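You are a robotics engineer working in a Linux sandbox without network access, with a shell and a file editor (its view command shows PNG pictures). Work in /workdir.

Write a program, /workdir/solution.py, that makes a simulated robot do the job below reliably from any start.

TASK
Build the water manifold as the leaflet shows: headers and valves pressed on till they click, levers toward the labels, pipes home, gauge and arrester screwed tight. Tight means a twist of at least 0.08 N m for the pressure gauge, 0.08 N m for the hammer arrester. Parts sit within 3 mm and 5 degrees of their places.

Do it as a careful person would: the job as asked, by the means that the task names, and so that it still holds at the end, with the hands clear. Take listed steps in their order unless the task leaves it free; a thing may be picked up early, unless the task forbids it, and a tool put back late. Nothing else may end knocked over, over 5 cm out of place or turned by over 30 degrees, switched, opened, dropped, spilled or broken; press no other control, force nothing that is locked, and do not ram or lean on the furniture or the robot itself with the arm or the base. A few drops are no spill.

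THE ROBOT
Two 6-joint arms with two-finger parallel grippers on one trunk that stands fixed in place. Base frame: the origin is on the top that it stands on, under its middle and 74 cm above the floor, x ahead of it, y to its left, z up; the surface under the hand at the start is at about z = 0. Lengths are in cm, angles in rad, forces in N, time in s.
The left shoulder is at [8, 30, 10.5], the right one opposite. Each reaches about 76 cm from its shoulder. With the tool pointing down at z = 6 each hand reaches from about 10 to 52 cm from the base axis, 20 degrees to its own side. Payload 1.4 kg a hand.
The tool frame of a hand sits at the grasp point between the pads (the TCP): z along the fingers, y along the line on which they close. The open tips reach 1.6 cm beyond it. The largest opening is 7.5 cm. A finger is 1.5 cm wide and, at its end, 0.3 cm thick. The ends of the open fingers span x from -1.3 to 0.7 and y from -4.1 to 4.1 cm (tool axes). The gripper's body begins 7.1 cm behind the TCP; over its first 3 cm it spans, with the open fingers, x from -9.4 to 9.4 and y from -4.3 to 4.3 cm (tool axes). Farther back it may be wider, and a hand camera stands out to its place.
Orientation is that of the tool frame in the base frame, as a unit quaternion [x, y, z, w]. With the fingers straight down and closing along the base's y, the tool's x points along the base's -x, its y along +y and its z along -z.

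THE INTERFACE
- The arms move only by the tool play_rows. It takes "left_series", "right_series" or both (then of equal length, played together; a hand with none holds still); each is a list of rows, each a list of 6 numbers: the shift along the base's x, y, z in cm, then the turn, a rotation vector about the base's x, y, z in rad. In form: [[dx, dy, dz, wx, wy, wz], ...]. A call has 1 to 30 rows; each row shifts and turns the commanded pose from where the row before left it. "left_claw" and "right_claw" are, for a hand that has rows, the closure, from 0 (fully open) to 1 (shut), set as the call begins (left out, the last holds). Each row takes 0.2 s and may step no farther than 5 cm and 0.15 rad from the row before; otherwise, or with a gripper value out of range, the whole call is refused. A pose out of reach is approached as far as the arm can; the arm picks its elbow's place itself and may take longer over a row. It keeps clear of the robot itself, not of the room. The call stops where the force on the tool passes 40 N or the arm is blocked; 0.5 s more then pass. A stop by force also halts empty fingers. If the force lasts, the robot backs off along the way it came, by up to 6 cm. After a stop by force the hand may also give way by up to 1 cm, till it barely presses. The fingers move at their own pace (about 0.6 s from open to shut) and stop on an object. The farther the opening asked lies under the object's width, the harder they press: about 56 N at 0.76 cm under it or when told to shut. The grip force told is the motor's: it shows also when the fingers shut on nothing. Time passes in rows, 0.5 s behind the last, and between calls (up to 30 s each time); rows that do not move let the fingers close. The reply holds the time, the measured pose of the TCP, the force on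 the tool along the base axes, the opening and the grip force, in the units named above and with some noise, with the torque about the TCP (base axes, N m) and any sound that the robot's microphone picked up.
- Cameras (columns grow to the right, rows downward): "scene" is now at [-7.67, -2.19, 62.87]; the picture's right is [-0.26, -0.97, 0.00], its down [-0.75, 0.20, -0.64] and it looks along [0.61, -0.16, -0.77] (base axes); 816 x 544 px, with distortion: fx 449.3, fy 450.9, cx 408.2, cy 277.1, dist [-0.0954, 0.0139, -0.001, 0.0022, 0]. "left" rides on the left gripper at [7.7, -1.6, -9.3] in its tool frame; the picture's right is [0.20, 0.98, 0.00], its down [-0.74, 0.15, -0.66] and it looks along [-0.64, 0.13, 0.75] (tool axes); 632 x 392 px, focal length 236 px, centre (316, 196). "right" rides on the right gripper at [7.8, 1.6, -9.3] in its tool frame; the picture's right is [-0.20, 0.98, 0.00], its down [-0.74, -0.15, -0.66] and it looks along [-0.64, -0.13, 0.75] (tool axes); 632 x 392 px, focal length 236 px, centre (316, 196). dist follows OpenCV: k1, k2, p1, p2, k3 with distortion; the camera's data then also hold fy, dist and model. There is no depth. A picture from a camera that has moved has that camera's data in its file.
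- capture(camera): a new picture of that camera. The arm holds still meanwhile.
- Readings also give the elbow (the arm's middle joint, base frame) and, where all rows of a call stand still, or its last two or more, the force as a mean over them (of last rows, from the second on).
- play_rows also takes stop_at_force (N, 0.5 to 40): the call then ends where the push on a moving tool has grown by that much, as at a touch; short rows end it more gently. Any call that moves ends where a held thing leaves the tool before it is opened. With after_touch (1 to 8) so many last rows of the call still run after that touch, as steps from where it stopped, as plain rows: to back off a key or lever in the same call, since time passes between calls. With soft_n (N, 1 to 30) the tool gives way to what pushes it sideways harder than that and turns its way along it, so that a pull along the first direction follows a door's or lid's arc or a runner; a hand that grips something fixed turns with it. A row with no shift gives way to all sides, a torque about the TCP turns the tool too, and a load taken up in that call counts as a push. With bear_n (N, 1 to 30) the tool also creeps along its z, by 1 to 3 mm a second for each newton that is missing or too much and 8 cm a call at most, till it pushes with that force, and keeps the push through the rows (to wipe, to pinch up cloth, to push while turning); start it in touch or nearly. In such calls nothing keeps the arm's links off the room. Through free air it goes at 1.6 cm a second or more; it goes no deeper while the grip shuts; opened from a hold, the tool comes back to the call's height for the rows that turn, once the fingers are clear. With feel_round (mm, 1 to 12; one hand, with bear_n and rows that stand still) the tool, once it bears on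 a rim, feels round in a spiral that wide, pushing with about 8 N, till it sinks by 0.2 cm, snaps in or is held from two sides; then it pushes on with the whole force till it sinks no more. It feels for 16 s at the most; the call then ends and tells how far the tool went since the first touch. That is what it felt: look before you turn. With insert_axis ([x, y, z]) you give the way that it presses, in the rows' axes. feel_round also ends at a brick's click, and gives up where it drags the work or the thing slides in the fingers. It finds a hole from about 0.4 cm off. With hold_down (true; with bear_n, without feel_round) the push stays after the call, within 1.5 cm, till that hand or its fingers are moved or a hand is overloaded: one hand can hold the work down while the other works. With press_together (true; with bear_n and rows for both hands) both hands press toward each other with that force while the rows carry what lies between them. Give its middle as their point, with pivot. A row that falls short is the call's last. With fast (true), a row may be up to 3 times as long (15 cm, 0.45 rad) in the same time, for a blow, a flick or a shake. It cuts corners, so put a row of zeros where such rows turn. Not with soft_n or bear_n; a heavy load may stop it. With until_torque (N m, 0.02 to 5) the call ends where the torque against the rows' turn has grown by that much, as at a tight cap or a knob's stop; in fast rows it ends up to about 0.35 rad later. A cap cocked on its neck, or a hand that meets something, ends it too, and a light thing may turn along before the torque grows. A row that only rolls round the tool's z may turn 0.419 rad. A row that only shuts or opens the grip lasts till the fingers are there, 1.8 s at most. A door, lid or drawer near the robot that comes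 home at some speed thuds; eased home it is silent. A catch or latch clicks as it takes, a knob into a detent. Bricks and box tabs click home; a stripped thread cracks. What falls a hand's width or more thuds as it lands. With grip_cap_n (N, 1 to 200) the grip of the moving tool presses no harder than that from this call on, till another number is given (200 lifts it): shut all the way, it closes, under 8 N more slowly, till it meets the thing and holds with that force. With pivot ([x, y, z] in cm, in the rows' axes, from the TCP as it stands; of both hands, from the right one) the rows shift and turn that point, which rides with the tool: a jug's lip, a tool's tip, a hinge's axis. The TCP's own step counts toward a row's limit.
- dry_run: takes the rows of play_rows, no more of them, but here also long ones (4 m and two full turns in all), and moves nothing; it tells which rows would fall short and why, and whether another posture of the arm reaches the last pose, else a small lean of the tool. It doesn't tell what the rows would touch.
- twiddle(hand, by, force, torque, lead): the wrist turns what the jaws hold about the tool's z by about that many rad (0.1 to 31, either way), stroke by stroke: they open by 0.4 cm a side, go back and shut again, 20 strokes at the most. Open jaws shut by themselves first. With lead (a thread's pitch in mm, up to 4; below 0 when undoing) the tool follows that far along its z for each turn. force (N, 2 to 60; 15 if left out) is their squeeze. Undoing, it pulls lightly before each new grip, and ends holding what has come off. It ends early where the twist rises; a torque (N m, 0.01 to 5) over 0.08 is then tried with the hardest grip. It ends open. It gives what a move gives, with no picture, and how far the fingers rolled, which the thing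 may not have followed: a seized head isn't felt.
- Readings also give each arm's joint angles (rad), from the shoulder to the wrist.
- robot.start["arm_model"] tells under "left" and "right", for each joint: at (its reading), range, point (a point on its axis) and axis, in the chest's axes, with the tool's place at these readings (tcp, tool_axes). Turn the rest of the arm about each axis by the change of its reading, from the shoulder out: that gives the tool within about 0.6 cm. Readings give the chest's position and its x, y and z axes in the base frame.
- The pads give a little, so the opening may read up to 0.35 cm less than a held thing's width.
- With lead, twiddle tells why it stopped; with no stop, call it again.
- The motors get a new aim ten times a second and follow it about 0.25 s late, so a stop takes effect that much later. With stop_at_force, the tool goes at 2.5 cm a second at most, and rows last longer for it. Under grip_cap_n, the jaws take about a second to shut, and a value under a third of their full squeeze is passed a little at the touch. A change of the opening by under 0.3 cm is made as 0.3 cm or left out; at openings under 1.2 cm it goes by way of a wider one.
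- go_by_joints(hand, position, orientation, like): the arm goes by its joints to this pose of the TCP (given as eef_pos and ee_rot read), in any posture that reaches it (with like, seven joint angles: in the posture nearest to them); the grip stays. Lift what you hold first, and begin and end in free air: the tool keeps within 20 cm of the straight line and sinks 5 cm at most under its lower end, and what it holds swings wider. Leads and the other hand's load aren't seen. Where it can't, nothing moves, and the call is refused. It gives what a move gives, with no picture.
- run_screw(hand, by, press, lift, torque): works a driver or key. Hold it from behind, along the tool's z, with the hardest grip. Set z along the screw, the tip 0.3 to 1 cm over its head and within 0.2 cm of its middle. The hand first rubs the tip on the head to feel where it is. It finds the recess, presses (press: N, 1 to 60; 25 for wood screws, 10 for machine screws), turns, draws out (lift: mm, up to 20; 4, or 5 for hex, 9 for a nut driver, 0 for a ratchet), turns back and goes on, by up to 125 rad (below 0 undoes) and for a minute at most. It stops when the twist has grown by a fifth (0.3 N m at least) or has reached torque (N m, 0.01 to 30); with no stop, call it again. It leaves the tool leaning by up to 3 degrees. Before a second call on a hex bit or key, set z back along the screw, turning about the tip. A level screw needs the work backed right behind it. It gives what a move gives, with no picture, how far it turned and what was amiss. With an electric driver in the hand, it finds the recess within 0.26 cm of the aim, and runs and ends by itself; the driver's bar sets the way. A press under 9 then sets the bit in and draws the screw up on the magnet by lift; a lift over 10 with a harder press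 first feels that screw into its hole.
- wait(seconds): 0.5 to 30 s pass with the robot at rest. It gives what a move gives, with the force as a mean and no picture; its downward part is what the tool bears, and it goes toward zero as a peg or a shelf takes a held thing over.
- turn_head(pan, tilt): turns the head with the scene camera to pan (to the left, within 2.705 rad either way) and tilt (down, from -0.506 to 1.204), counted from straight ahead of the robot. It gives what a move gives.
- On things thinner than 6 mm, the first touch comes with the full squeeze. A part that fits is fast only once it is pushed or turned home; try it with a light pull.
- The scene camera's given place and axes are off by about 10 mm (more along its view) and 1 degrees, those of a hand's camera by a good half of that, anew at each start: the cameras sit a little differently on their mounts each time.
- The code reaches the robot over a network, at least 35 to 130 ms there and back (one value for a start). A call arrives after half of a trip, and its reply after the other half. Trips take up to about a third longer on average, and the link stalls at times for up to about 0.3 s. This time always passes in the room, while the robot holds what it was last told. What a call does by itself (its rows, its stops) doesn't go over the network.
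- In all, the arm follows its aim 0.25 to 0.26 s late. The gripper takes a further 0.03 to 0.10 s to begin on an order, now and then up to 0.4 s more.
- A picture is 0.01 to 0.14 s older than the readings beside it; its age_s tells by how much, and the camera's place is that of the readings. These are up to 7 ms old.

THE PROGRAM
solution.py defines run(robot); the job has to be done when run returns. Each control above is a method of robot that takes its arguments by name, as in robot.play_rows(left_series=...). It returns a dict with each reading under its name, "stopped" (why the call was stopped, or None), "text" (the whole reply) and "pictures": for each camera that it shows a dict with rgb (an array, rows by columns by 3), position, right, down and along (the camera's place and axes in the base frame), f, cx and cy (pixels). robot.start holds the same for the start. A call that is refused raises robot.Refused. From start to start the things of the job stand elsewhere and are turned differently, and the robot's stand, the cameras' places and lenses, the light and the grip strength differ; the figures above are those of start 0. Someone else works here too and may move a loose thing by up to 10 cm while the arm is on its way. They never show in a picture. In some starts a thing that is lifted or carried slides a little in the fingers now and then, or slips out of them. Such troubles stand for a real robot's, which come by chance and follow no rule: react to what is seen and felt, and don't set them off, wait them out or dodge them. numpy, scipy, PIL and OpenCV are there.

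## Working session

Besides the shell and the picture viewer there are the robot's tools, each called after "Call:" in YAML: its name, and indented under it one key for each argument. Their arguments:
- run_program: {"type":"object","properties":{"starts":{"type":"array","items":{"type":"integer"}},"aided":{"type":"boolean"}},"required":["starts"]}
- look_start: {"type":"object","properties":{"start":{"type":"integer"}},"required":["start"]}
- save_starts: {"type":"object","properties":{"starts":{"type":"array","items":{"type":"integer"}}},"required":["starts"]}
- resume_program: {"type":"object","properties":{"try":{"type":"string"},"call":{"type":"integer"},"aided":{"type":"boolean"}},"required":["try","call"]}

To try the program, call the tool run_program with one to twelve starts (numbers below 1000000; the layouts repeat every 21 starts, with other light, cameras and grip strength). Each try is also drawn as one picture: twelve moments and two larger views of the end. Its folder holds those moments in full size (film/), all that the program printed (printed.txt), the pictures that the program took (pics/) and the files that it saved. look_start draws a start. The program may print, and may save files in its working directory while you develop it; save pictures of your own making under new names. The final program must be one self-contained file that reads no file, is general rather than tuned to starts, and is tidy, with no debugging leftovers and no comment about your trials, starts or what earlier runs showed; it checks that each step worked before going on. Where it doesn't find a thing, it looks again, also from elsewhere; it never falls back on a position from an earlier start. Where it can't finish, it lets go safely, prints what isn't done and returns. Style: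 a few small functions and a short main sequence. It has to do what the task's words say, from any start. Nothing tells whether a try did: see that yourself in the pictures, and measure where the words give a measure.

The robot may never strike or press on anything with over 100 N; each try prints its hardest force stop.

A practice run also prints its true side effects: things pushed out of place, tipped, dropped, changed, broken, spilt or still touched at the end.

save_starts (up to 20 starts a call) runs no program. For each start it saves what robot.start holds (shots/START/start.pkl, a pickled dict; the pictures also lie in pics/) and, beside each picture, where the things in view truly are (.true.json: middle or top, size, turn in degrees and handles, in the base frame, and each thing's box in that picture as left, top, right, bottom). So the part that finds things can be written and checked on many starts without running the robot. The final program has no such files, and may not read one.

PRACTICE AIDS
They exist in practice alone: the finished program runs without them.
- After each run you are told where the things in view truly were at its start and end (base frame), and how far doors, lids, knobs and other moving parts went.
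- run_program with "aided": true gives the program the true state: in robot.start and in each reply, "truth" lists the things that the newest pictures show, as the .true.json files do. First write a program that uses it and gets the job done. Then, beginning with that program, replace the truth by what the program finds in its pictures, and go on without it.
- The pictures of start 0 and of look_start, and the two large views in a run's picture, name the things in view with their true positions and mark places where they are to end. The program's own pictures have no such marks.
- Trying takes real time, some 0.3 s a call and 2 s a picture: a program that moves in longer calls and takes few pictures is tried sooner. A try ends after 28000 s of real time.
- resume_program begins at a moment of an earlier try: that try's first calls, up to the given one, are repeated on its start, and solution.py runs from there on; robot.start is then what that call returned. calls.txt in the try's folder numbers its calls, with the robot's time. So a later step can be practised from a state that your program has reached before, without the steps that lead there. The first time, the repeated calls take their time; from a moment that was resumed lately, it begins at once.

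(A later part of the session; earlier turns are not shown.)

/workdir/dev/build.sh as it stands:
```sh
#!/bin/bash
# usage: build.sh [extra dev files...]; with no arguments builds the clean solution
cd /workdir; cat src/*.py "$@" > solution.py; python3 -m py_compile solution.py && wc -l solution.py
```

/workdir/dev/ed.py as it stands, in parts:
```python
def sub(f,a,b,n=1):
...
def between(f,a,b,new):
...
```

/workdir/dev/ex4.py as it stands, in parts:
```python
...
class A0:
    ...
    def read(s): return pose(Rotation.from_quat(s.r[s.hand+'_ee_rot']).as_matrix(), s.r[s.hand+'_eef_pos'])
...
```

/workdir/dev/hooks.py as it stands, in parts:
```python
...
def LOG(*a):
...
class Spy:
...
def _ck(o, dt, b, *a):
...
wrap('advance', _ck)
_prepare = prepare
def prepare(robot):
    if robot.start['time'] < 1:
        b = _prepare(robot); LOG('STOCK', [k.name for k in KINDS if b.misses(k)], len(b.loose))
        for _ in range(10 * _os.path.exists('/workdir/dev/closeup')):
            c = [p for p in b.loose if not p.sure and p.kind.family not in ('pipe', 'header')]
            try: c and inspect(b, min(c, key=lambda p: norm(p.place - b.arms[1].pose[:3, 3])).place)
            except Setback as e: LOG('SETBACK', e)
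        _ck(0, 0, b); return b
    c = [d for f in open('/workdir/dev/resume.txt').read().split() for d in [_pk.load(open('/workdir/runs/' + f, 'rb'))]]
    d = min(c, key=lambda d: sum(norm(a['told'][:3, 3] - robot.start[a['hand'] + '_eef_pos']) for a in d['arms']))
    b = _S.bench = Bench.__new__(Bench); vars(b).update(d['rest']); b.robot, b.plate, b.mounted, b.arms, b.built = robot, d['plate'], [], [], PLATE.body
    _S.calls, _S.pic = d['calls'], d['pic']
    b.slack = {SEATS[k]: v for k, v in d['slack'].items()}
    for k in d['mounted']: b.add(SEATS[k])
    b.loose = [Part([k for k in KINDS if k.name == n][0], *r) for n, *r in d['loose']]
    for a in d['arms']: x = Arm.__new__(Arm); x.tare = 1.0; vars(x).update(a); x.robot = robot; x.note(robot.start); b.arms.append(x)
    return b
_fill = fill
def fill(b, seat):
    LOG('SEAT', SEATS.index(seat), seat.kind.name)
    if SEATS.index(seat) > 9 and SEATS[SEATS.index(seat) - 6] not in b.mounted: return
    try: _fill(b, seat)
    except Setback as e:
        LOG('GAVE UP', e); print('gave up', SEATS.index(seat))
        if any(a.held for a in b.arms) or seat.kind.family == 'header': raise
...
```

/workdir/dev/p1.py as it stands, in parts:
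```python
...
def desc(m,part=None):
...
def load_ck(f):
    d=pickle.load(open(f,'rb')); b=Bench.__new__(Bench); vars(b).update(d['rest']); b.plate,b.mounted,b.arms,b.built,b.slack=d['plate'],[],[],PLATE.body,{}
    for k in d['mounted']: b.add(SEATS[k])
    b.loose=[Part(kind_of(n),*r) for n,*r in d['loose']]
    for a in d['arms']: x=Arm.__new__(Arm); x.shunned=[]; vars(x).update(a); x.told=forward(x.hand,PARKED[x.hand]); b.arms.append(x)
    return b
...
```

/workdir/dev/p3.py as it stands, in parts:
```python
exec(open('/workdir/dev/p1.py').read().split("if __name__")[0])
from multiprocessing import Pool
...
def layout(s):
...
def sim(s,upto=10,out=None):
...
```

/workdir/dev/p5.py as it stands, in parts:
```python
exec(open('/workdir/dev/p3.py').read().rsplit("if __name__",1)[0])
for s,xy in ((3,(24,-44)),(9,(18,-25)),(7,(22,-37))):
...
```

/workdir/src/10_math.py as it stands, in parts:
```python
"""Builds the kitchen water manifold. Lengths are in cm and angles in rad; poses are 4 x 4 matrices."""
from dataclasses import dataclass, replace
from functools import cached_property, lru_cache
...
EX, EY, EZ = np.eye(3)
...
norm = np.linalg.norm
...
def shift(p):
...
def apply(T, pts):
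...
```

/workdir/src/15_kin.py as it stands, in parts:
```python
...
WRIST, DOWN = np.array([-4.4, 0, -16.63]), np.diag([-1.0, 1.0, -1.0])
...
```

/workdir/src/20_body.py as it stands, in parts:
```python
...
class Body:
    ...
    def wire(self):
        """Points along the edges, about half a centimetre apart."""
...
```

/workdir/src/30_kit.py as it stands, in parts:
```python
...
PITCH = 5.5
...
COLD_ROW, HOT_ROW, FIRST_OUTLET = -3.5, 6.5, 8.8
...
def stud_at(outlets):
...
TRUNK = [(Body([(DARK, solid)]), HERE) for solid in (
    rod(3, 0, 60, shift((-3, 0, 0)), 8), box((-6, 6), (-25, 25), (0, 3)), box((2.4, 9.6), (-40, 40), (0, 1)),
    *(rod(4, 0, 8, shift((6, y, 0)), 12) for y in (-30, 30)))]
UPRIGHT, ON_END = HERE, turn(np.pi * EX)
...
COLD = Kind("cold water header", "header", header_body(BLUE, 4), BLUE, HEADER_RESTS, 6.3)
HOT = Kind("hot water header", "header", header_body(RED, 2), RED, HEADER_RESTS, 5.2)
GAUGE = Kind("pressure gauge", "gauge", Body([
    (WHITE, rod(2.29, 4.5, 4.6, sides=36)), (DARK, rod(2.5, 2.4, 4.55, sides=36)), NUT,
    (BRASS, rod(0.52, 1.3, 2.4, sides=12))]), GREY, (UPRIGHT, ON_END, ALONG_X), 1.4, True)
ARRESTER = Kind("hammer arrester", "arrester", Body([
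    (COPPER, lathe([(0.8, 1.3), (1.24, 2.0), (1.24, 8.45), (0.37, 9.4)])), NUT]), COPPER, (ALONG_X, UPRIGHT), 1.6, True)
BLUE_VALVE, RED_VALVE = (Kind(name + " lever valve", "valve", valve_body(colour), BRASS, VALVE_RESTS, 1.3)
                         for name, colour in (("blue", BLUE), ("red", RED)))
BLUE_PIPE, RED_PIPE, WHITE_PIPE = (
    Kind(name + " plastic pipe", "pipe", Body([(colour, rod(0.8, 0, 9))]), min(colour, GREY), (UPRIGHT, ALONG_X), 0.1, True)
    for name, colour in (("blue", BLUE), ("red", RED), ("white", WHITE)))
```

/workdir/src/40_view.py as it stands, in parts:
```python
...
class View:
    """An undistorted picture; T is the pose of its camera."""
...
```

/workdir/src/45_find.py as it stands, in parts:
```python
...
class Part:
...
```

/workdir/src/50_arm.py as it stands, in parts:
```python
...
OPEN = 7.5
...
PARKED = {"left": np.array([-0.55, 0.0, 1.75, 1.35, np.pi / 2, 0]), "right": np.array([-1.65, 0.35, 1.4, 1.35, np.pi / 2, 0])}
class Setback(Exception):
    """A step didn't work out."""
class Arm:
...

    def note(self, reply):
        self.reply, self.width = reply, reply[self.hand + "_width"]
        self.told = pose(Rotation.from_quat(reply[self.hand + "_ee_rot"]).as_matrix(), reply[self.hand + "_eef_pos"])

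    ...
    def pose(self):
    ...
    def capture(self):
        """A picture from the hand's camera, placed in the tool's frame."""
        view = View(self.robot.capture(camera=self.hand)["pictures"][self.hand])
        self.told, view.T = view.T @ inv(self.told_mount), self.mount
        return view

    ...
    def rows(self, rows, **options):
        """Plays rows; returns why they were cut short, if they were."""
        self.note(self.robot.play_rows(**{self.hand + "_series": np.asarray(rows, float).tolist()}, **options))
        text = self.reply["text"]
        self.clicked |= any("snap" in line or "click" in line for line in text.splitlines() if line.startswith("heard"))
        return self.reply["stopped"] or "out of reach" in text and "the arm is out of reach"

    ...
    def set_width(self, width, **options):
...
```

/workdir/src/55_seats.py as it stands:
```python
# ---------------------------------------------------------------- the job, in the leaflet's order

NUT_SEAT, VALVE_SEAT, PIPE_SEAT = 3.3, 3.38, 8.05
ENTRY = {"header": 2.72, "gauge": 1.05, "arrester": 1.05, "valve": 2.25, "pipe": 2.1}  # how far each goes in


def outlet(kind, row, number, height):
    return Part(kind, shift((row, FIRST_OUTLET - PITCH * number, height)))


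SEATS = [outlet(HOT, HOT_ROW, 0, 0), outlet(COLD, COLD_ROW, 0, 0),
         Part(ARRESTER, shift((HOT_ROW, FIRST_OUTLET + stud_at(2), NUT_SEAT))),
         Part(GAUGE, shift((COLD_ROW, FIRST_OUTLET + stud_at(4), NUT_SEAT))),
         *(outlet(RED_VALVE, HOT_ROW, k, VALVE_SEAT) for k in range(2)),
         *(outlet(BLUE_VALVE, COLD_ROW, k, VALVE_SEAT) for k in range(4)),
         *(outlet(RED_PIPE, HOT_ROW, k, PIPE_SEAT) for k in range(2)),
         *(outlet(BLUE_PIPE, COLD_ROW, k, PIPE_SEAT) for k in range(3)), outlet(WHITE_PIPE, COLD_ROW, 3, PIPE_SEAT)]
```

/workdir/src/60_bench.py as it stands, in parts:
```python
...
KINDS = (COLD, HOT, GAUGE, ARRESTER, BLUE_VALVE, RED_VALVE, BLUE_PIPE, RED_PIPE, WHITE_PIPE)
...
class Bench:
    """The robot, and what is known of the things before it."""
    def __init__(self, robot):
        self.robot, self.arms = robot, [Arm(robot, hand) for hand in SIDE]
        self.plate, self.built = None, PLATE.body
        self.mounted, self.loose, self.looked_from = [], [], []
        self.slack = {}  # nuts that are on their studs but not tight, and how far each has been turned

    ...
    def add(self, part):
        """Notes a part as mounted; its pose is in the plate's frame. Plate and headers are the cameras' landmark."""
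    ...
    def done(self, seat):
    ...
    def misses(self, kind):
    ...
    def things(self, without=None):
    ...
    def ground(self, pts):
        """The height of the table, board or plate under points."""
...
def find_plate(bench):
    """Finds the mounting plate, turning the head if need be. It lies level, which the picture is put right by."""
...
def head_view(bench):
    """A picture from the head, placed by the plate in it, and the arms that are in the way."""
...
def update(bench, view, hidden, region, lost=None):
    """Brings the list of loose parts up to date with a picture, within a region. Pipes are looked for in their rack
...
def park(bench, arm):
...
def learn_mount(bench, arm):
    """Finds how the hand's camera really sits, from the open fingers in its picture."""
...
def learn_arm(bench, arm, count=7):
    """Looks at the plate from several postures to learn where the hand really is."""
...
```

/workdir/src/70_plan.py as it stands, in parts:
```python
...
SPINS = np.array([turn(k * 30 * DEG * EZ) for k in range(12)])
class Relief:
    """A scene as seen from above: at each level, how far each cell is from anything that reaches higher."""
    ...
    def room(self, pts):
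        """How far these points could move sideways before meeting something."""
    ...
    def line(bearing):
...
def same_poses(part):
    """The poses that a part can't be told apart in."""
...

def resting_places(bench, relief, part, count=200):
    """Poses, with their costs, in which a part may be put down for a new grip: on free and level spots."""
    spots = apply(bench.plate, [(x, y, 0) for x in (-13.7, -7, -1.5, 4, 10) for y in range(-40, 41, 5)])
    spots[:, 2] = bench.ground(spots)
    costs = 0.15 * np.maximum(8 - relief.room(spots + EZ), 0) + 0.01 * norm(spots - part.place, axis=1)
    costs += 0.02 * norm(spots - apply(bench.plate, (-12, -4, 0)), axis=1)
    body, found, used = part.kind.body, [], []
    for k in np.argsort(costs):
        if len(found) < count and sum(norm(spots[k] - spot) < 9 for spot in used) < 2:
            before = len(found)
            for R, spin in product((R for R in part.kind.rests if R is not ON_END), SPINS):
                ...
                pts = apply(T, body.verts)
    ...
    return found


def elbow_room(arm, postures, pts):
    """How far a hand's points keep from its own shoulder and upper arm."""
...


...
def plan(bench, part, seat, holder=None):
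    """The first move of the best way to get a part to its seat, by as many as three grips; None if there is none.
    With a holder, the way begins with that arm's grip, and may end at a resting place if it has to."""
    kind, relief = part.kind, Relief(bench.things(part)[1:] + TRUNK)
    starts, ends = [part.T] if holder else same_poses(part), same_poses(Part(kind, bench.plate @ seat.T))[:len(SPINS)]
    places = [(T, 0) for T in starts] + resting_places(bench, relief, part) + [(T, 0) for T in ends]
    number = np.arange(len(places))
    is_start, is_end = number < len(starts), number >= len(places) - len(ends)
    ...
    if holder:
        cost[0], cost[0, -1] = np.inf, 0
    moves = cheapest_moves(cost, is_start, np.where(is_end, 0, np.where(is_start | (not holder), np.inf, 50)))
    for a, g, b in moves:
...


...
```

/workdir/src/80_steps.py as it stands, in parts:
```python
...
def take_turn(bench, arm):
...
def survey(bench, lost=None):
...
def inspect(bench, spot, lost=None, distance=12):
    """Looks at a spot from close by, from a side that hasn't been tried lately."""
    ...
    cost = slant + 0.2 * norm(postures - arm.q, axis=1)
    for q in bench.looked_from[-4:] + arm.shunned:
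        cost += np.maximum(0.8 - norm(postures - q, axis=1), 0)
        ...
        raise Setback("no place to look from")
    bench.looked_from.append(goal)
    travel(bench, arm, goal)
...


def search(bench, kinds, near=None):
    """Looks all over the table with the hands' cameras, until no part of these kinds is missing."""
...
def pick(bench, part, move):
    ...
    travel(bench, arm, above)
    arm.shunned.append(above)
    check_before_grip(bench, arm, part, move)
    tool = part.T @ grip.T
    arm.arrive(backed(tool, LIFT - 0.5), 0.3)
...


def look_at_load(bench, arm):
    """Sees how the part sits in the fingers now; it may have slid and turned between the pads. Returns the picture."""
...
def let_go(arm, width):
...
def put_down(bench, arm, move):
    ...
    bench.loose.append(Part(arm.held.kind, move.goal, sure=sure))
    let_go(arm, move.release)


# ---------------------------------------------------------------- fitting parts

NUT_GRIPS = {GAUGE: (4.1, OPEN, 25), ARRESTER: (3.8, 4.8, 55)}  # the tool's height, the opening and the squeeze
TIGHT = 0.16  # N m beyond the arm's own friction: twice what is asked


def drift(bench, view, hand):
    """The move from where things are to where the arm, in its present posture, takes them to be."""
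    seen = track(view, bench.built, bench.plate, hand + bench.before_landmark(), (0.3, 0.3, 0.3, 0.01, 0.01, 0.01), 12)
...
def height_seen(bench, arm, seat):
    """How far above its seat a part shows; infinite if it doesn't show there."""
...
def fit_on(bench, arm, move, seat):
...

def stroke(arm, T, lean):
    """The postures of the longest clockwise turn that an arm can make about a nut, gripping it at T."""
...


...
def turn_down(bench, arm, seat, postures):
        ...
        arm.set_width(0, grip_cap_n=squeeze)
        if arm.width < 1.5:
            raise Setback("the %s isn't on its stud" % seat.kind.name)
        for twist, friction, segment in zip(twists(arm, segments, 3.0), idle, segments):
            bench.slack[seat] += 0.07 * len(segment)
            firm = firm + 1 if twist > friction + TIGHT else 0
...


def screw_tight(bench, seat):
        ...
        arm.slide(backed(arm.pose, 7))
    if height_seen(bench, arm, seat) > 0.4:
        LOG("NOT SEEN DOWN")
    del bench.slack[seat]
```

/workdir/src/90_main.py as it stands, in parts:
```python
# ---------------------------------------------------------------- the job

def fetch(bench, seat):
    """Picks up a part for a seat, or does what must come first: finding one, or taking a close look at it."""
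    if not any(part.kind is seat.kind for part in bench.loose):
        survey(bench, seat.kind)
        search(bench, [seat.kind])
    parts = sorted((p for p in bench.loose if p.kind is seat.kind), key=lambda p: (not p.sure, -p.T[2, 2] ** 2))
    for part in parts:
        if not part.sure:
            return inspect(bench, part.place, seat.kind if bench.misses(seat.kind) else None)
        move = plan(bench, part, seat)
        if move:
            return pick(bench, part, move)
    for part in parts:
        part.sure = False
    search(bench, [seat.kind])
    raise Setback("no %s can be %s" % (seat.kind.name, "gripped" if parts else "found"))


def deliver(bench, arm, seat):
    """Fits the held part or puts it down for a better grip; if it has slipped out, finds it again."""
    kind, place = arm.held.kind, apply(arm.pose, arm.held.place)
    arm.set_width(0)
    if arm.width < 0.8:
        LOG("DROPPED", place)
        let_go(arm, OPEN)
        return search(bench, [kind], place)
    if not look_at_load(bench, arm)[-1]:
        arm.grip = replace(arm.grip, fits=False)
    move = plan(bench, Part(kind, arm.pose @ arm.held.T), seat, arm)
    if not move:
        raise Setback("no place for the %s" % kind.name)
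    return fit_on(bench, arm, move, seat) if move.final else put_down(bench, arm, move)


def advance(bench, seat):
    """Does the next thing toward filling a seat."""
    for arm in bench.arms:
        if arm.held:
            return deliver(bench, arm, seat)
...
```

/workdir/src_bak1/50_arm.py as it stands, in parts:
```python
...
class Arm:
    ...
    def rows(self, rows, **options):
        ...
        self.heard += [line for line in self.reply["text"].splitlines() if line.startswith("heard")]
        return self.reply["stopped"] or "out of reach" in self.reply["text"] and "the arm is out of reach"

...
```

View /workdir/v/a.png

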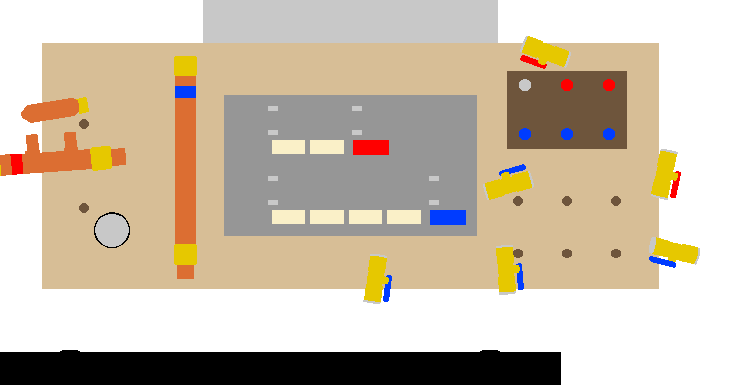

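```bash
cd /workdir; python3 - <<'E'
exec(open('dev/ed.py').read())
between('src/70_plan.py','def resting_places','def elbow_room','''def resting_places(bench, relief, part, held, count=200):
    """Poses, with their costs, in which a part may be put down: on free and level spots. As a last resort, a held
    part may be let go of just above such a spot, whichever way up it is."""
    spots = apply(bench.plate, [(x, y, 0) for x in (-22, -13.7, -7, -1.5, 4, 10) for y in range(-40, 51, 5)])
    spots[:, 2] = bench.ground(spots)
    costs = 0.15 * np.maximum(8 - relief.room(spots + EZ), 0) + 0.01 * norm(spots - part.place, axis=1)
    costs += 0.02 * norm(spots - apply(bench.plate, (-12, -4, 0)), axis=1)
    rests = [(R, 0, 0.5 * (R is not UPRIGHT)) for R in part.kind.rests if R is not ON_END]
    body, found, used = part.kind.body, [], []
    for k in np.argsort(costs):
        if len(found) < count and sum(norm(spots[k] - spot) < 9 for spot in used) < 2:
            before = len(found)
            for (R, height, extra), spin in product(rests + [(pose(part.T[:3, :3]), 1, 80)] * held, SPINS):
                T = shift(spots[k]) @ spin @ shift(-np.r_[apply(R, body.mid)[:2], apply(R, body.verts)[:, 2].min() - height]) @ R
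                pts = apply(T, body.wire[::7]) * (1, 1, 0) + (spots[k, 2] + 0.3) * EZ
                if relief.room(pts).min() > 1.5 and (bench.ground(pts + 0.1 * (pts - spots[k])) == spots[k, 2]).all():
                    found.append((T, costs[k] + extra))
            used += [spots[k]] * (len(found) > before)
    return found


''')
sub('src/70_plan.py','''    With a holder, the way begins with that arm's grip, and may end at a resting place if it has to."""
    kind, relief = part.kind, Relief(bench.things(part)[1:] + TRUNK)
    starts, ends = [part.T] if holder else same_poses(part), same_poses(Part(kind, bench.plate @ seat.T))[:len(SPINS)]
    places = [(T, 0) for T in starts] + resting_places(bench, relief, part) + [(T, 0) for T in ends]
''','''    With no seat it ends at a resting place. With a holder it begins with that arm's grip, and ends wherever it can."""
    kind, relief = part.kind, Relief(bench.things(part)[1:] + TRUNK)
    starts = [part.T] if holder else same_poses(part)
    ends = same_poses(Part(kind, bench.plate @ seat.T))[:len(SPINS)] if seat else []
    places = [(T, 0) for T in starts] + resting_places(bench, relief, part, bool(holder)) + [(T, 0) for T in ends]
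''')
sub('src/70_plan.py','''np.where(is_start | (not holder), np.inf, 50)))''','''np.where(is_start | bool(seat and not holder), np.inf, 50)))''')
open('src/55_seats.py','w').write('''# ---------------------------------------------------------------- the job, in the leaflet's order

NUT_SEAT, VALVE_SEAT, PIPE_SEAT = 3.3, 3.38, 8.05
ENTRY = {"header": 2.72, "gauge": 1.05, "arrester": 1.05, "valve": 2.25, "pipe": 2.1}  # how far each goes in


def outlet(kind, row, number, height):
    return Part(kind, shift((row, FIRST_OUTLET - PITCH * number, height)))


STEPS = [[outlet(HOT, HOT_ROW, 0, 0), outlet(COLD, COLD_ROW, 0, 0)],
         [Part(ARRESTER, shift((HOT_ROW, FIRST_OUTLET + stud_at(2), NUT_SEAT))),
          Part(GAUGE, shift((COLD_ROW, FIRST_OUTLET + stud_at(4), NUT_SEAT)))],
         [outlet(RED_VALVE, HOT_ROW, k, VALVE_SEAT) for k in range(2)],
         [outlet(BLUE_VALVE, COLD_ROW, k, VALVE_SEAT) for k in range(4)],
         [*(outlet(RED_PIPE, HOT_ROW, k, PIPE_SEAT) for k in range(2)),
          *(outlet(BLUE_PIPE, COLD_ROW, k, PIPE_SEAT) for k in range(3)), outlet(WHITE_PIPE, COLD_ROW, 3, PIPE_SEAT)]]
SEATS = [seat for step in STEPS for seat in step]


''')
sub('src/10_math.py','from dataclasses','from copy import copy\nfrom dataclasses')
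sub('src/50_arm.py','''    def note(self, reply):
        self.reply, self.width = reply, reply[self.hand + "_width"]
''','''    def listen(self, reply):
        heard = [line for line in reply["text"].splitlines() if line.startswith("heard")]
        self.clicked |= any("snap" in line or "click" in line for line in heard)
        return reply

    def note(self, reply):
        self.reply, self.width = self.listen(reply), reply[self.hand + "_width"]
''')
sub('src/50_arm.py','''View(self.robot.capture(camera=self.hand)["pictures"]''','''View(self.listen(self.robot.capture(camera=self.hand))["pictures"]''')
sub('src/50_arm.py','''        text = self.reply["text"]
        self.clicked |= any("snap" in line or "click" in line for line in text.splitlines() if line.startswith("heard"))
        return self.reply["stopped"] or "out of reach" in text and''','''        return self.reply["stopped"] or "out of reach" in self.reply["text"] and''')
sub('src/60_bench.py','''        self.mounted, self.loose, self.looked_from = [], [], []
''','''        self.mounted, self.loose = [], []
        self.looks = []  # the postures and spots of the close looks since the last grip
''')
sub('src/80_steps.py','''bench.looked_from[-4:] + arm.shunned''','''[q for q, _ in bench.looks] + arm.shunned''')
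sub('src/80_steps.py','''bench.looked_from.append(goal)''','''bench.looks.append((goal, spot))''')
sub('src/80_steps.py','''    arm.shunned.append(above)
    check_before_grip''','''    arm.shunned.append(above)
    bench.looks.clear()
    check_before_grip''')
between('src/80_steps.py','    let_go(arm, move.release)\n    if height_seen','def stroke','''    let_go(arm, move.release)
    height = height_seen(bench, arm, seat)
    if 0.8 < height < np.inf:
        bench.loose.append(Part(seat.kind, shift(height * EZ) @ bench.plate @ seat.T))
        raise Setback("the %s isn't home" % seat.kind.name)
    bench.add(seat)
    if seat.kind in NUT_GRIPS:
        bench.slack[seat] = 0.0


''')
sub('src/80_steps.py','''        if arm.width < 1.5:
            raise''','''        if arm.width < 1.5:
            bench.mounted.remove(seat)
            del bench.slack[seat]
            raise''')
sub('src/80_steps.py','''    if height_seen(bench, arm, seat) > 0.4:
        LOG("NOT SEEN DOWN")
''','''    if height_seen(bench, arm, seat) > 0.3 and bench.slack[seat] < 4 * np.pi:
        raise Setback("the %s sticks before it is down" % seat.kind.name)
''')
open('src/90_main.py','w').write('''# ---------------------------------------------------------------- the job

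def make_room(bench, part, seat):
    """Picks up the neighbour that keeps the hands from a part, to set it aside."""
    near = sorted((other for other in bench.loose if other is not part), key=lambda other: norm(other.place - part.place))[:4]
    trial = copy(bench)
    for other in near:
        trial.loose = [p for p in bench.loose if p is not other]
        if plan(trial, part, seat):
            near = [other]
            break
    for other in near:
        move = plan(bench, other, None)
        if move:
            return pick(bench, other, move) if other.sure or seen_enough(bench, other) else inspect(bench, other.place)
    part.sure = False
    raise Setback("the %s can't be gripped" % part.kind.name)


def seen_enough(bench, part):
    return sum(norm(spot - part.place) < 4 for _, spot in bench.looks) >= 3


def fetch(bench, seats):
    """Picks up a part for one of the seats, or does what must come first: finding it, looking closer, making room."""
    missing = [kind for kind in seats if bench.misses(kind)]
    parts = [part for kind in seats for part in sorted(bench.loose[::-1], key=lambda p: not p.sure) if part.kind is kind]
    for part in parts:
        if not (part.sure or seen_enough(bench, part)):
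            return inspect(bench, part.place, part.kind if part.kind in missing else None)
        move = plan(bench, part, seats[part.kind])
        if move:
            return pick(bench, part, move)
    if parts:
        return make_room(bench, parts[0], seats[parts[0].kind])
    survey(bench, missing[0])
    search(bench, missing)


def deliver(bench, arm, seat):
    """Fits the held part or puts it down; if it has slipped out, finds it again."""
    kind, place = arm.held.kind, apply(arm.pose, arm.held.place)
    arm.set_width(0)
    if arm.width < 0.8:
        LOG("DROPPED", place)
        let_go(arm, OPEN)
        return search(bench, [kind], place)
    if not look_at_load(bench, arm)[-1]:
        arm.grip = replace(arm.grip, fits=False)
    move = plan(bench, Part(kind, arm.pose @ arm.held.T), seat, arm)
    if not move:
        arm.shunned.clear()
        raise Setback("no place for the %s" % kind.name)
    return fit_on(bench, arm, move, seat) if move.final else put_down(bench, arm, move)


def advance(bench, step):
    """Does the next thing toward finishing a step of the leaflet; with no step, toward emptying the hands."""
    seats = {}
    for seat in step:
        if seat not in bench.mounted:
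            seats.setdefault(seat.kind, seat)
    for arm in bench.arms:
        if arm.held:
            return deliver(bench, arm, seats.get(arm.held.kind))
    if step:
        return screw_tight(bench, next(iter(bench.slack))) if bench.slack else fetch(bench, seats)


def keep_at(bench, action, finished, tries):
    """Repeats an action, whatever the setbacks, until the work is finished."""
    trouble = "it takes too many tries"
    for _ in range(tries):
        if finished():
            return
        try:
            action()
        except (Setback, bench.robot.Refused) as setback:
            LOG("SETBACK", setback)
            trouble = setback
    if not finished():
        raise Setback(trouble)


def prepare(bench):
    """Finds the plate and the parts, and learns where the hands and their cameras really are."""
    find_plate(bench)
    update(bench, *head_view(bench), anywhere)
    for arm in bench.arms:
        learn_mount(bench, arm)
    survey(bench)
    for arm in bench.arms:
        take_turn(bench, arm)
        learn_arm(bench, arm)
    search(bench, KINDS)


def stand_clear(bench):
    """Puts down whatever is still held, and takes the hands away from the work."""
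    def clear():
        return not any(arm.held or abs(arm.q - PARKED[arm.hand]).max() > 0.1 for arm in bench.arms)

    def withdraw():
        advance(bench, [])
        for arm in bench.arms:
            park(bench, arm)

    keep_at(bench, withdraw, clear, 4)


def run(robot):
    bench = Bench(robot)
    try:
        try:
            prepare(bench)
            for step in STEPS:
                keep_at(bench, lambda: advance(bench, step), lambda: all(map(bench.done, step)), 16 * len(step))
        finally:
            if bench.plate is not None:
                stand_clear(bench)
    except (Setback, robot.Refused) as trouble:
        print("Stopped:", trouble)
    left = [seat.kind.name for seat in SEATS if not bench.done(seat)]
    print("Not done: " + ", ".join(left) if left else "The manifold is built.")
''')
between('dev/hooks.py','_prepare = prepare',None,'''_prepare = prepare
def prepare(b):
    robot = b.robot
    if robot.start['time'] < 1:
        _prepare(b); LOG('STOCK', [k.name for k in KINDS if b.misses(k)], len(b.loose)); _ck(0, 0, b); return
    c = [d for f in open('/workdir/dev/resume.txt').read().split() for d in [_pk.load(open('/workdir/runs/' + f, 'rb'))]]
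    d = min(c, key=lambda d: sum(norm(a['told'][:3, 3] - robot.start[a['hand'] + '_eef_pos']) for a in d['arms']))
    vars(b).update(d['rest']); b.plate = d['plate']
    _S.calls, _S.pic = d['calls'], d['pic']
    b.slack = {SEATS[k]: v for k, v in d['slack'].items()}
    for k in d['mounted']: b.add(SEATS[k])
    b.loose = [Part([k for k in KINDS if k.name == n][0], *r) for n, *r in d['loose']]
    for x, a in zip(b.arms, d['arms']): vars(x).update({k: v for k, v in a.items() if k not in ('told', 'aim', 'width')})
_advance = advance
def advance(b, step):
    if step and _S.t - _S.last > 700: LOG('TIMEOUT'); raise KeyboardInterrupt
    n = len(b.mounted) - len(b.slack); _advance(b, step)
    if len(b.mounted) - len(b.slack) > n: _S.last = _S.t
_run = run
def run(robot):
    _S.last = robot.start['time'] + 200
    try: _run(Spy(robot))
    except BaseException: LOG(_tb.format_exc()); print(_tb.format_exc()[-300:])
    LOG('cpu total', _tm.process_time())
''')
sub('dev/p1.py',"b.plate,b.mounted,b.arms,b.built,b.slack=","b.looks=[]; b.plate,b.mounted,b.arms,b.built,b.slack=")
between('dev/p3.py','def sim','if __name__','''def sim(s):
    b=layout(s); out=[]; n=0; cpu=time.process_time()
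    def pick_(b,part,m): got.append((part,m))
    globals()['pick']=pick_
    for p in b.loose: p.sure=True
    for step in STEPS:
        for _ in range(12):
            seats={}
            for seat in step:
                if seat not in b.mounted and any(p.kind is seat.kind for p in b.loose): seats.setdefault(seat.kind,seat)
            if not seats: break
            got=[]
            try: fetch(b,seats)
            except Setback as e: out.append(str(e)); b.loose=[p for p in b.loose if p.sure]; continue
            part,m=got[0]; n+=m.steps
            if part.kind not in seats: out.append('ASIDE %s %s %s'%(part.kind.name[:9],part.place.round(0),desc(m))); part.T=m.goal; continue
            if m.cost>3.5 or '-v' in sys.argv: out.append('%s %s %s'%(part.kind.name[:6],part.place.round(0),desc(m)))
            b.loose.remove(part); b.add(seats[part.kind])
    return '%d grips %d cpu %.0f: '%(s,n,time.process_time()-cpu)+'; '.join(out)
''')
E
rm -f dev/closeup; time python3 dev/p3.py 5 6 7 9 12 11
```

```text
5 grips 29 cpu 67: ASIDE blue leve [ 31. -34.   4.] right steps 1 h[0.  0.  5.4] w4.3/4.3 tilt 0->0 to [23. -5.  1.] up1 cost 0.3
6 grips 31 cpu 60: ASIDE white pla [ 48. -35.   5.] right steps 1 h[0.  0.  5.6] w3.6/3.6 tilt 9->9 to [ 23. -10.   1.] up1 cost 0.4
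7 grips 31 cpu 62: ASIDE blue plas [ 41. -47.   5.] right steps 1 h[0.  0.  5.6] w3.6/3.6 tilt 0->0 to [ 23. -10.   1.] up1 cost 0.4
9 grips 31 cpu 60: ASIDE red plast [ 48. -41.   5.] right steps 1 h[0.  0.  5.6] w3.6/3.6 tilt 9->9 to [23. -5.  1.] up1 cost 0.4
12 grips 27 cpu 44: 
11 grips 28 cpu 44: red le [ 54. -44.   2.] right steps 3 h[0.  0.  3.4] w7.4/7.5 tilt 12->14 to [21.  7.  2.] up0 cost 3.7
real	2m54.200s
user	5m32.564s
sys	0m5.357s
```

```bash
cd /workdir; dev/build.sh dev/hooks.py; cat dev/lg.sh
```

```text
1821 solution.py
#!/bin/bash
# lg.sh RUN START [from-time] [to-time] [grep -v pattern]
awk -v a=${3:-0} -v b=${4:-99999} '$1+0>=a && $1+0<=b || $1+0==0' /workdir/runs/$(printf %03d $1)_start$2/log.txt | grep -v -E "${5:-calib|travel|width| CK |track}" | sed -E 's/^ +//; s/ c[0-9]+ p/ p/; s/ +/ /g; s/\[ /[/g; s/ cpu [0-9.]+//' | cut -c1-${W:-190}
```

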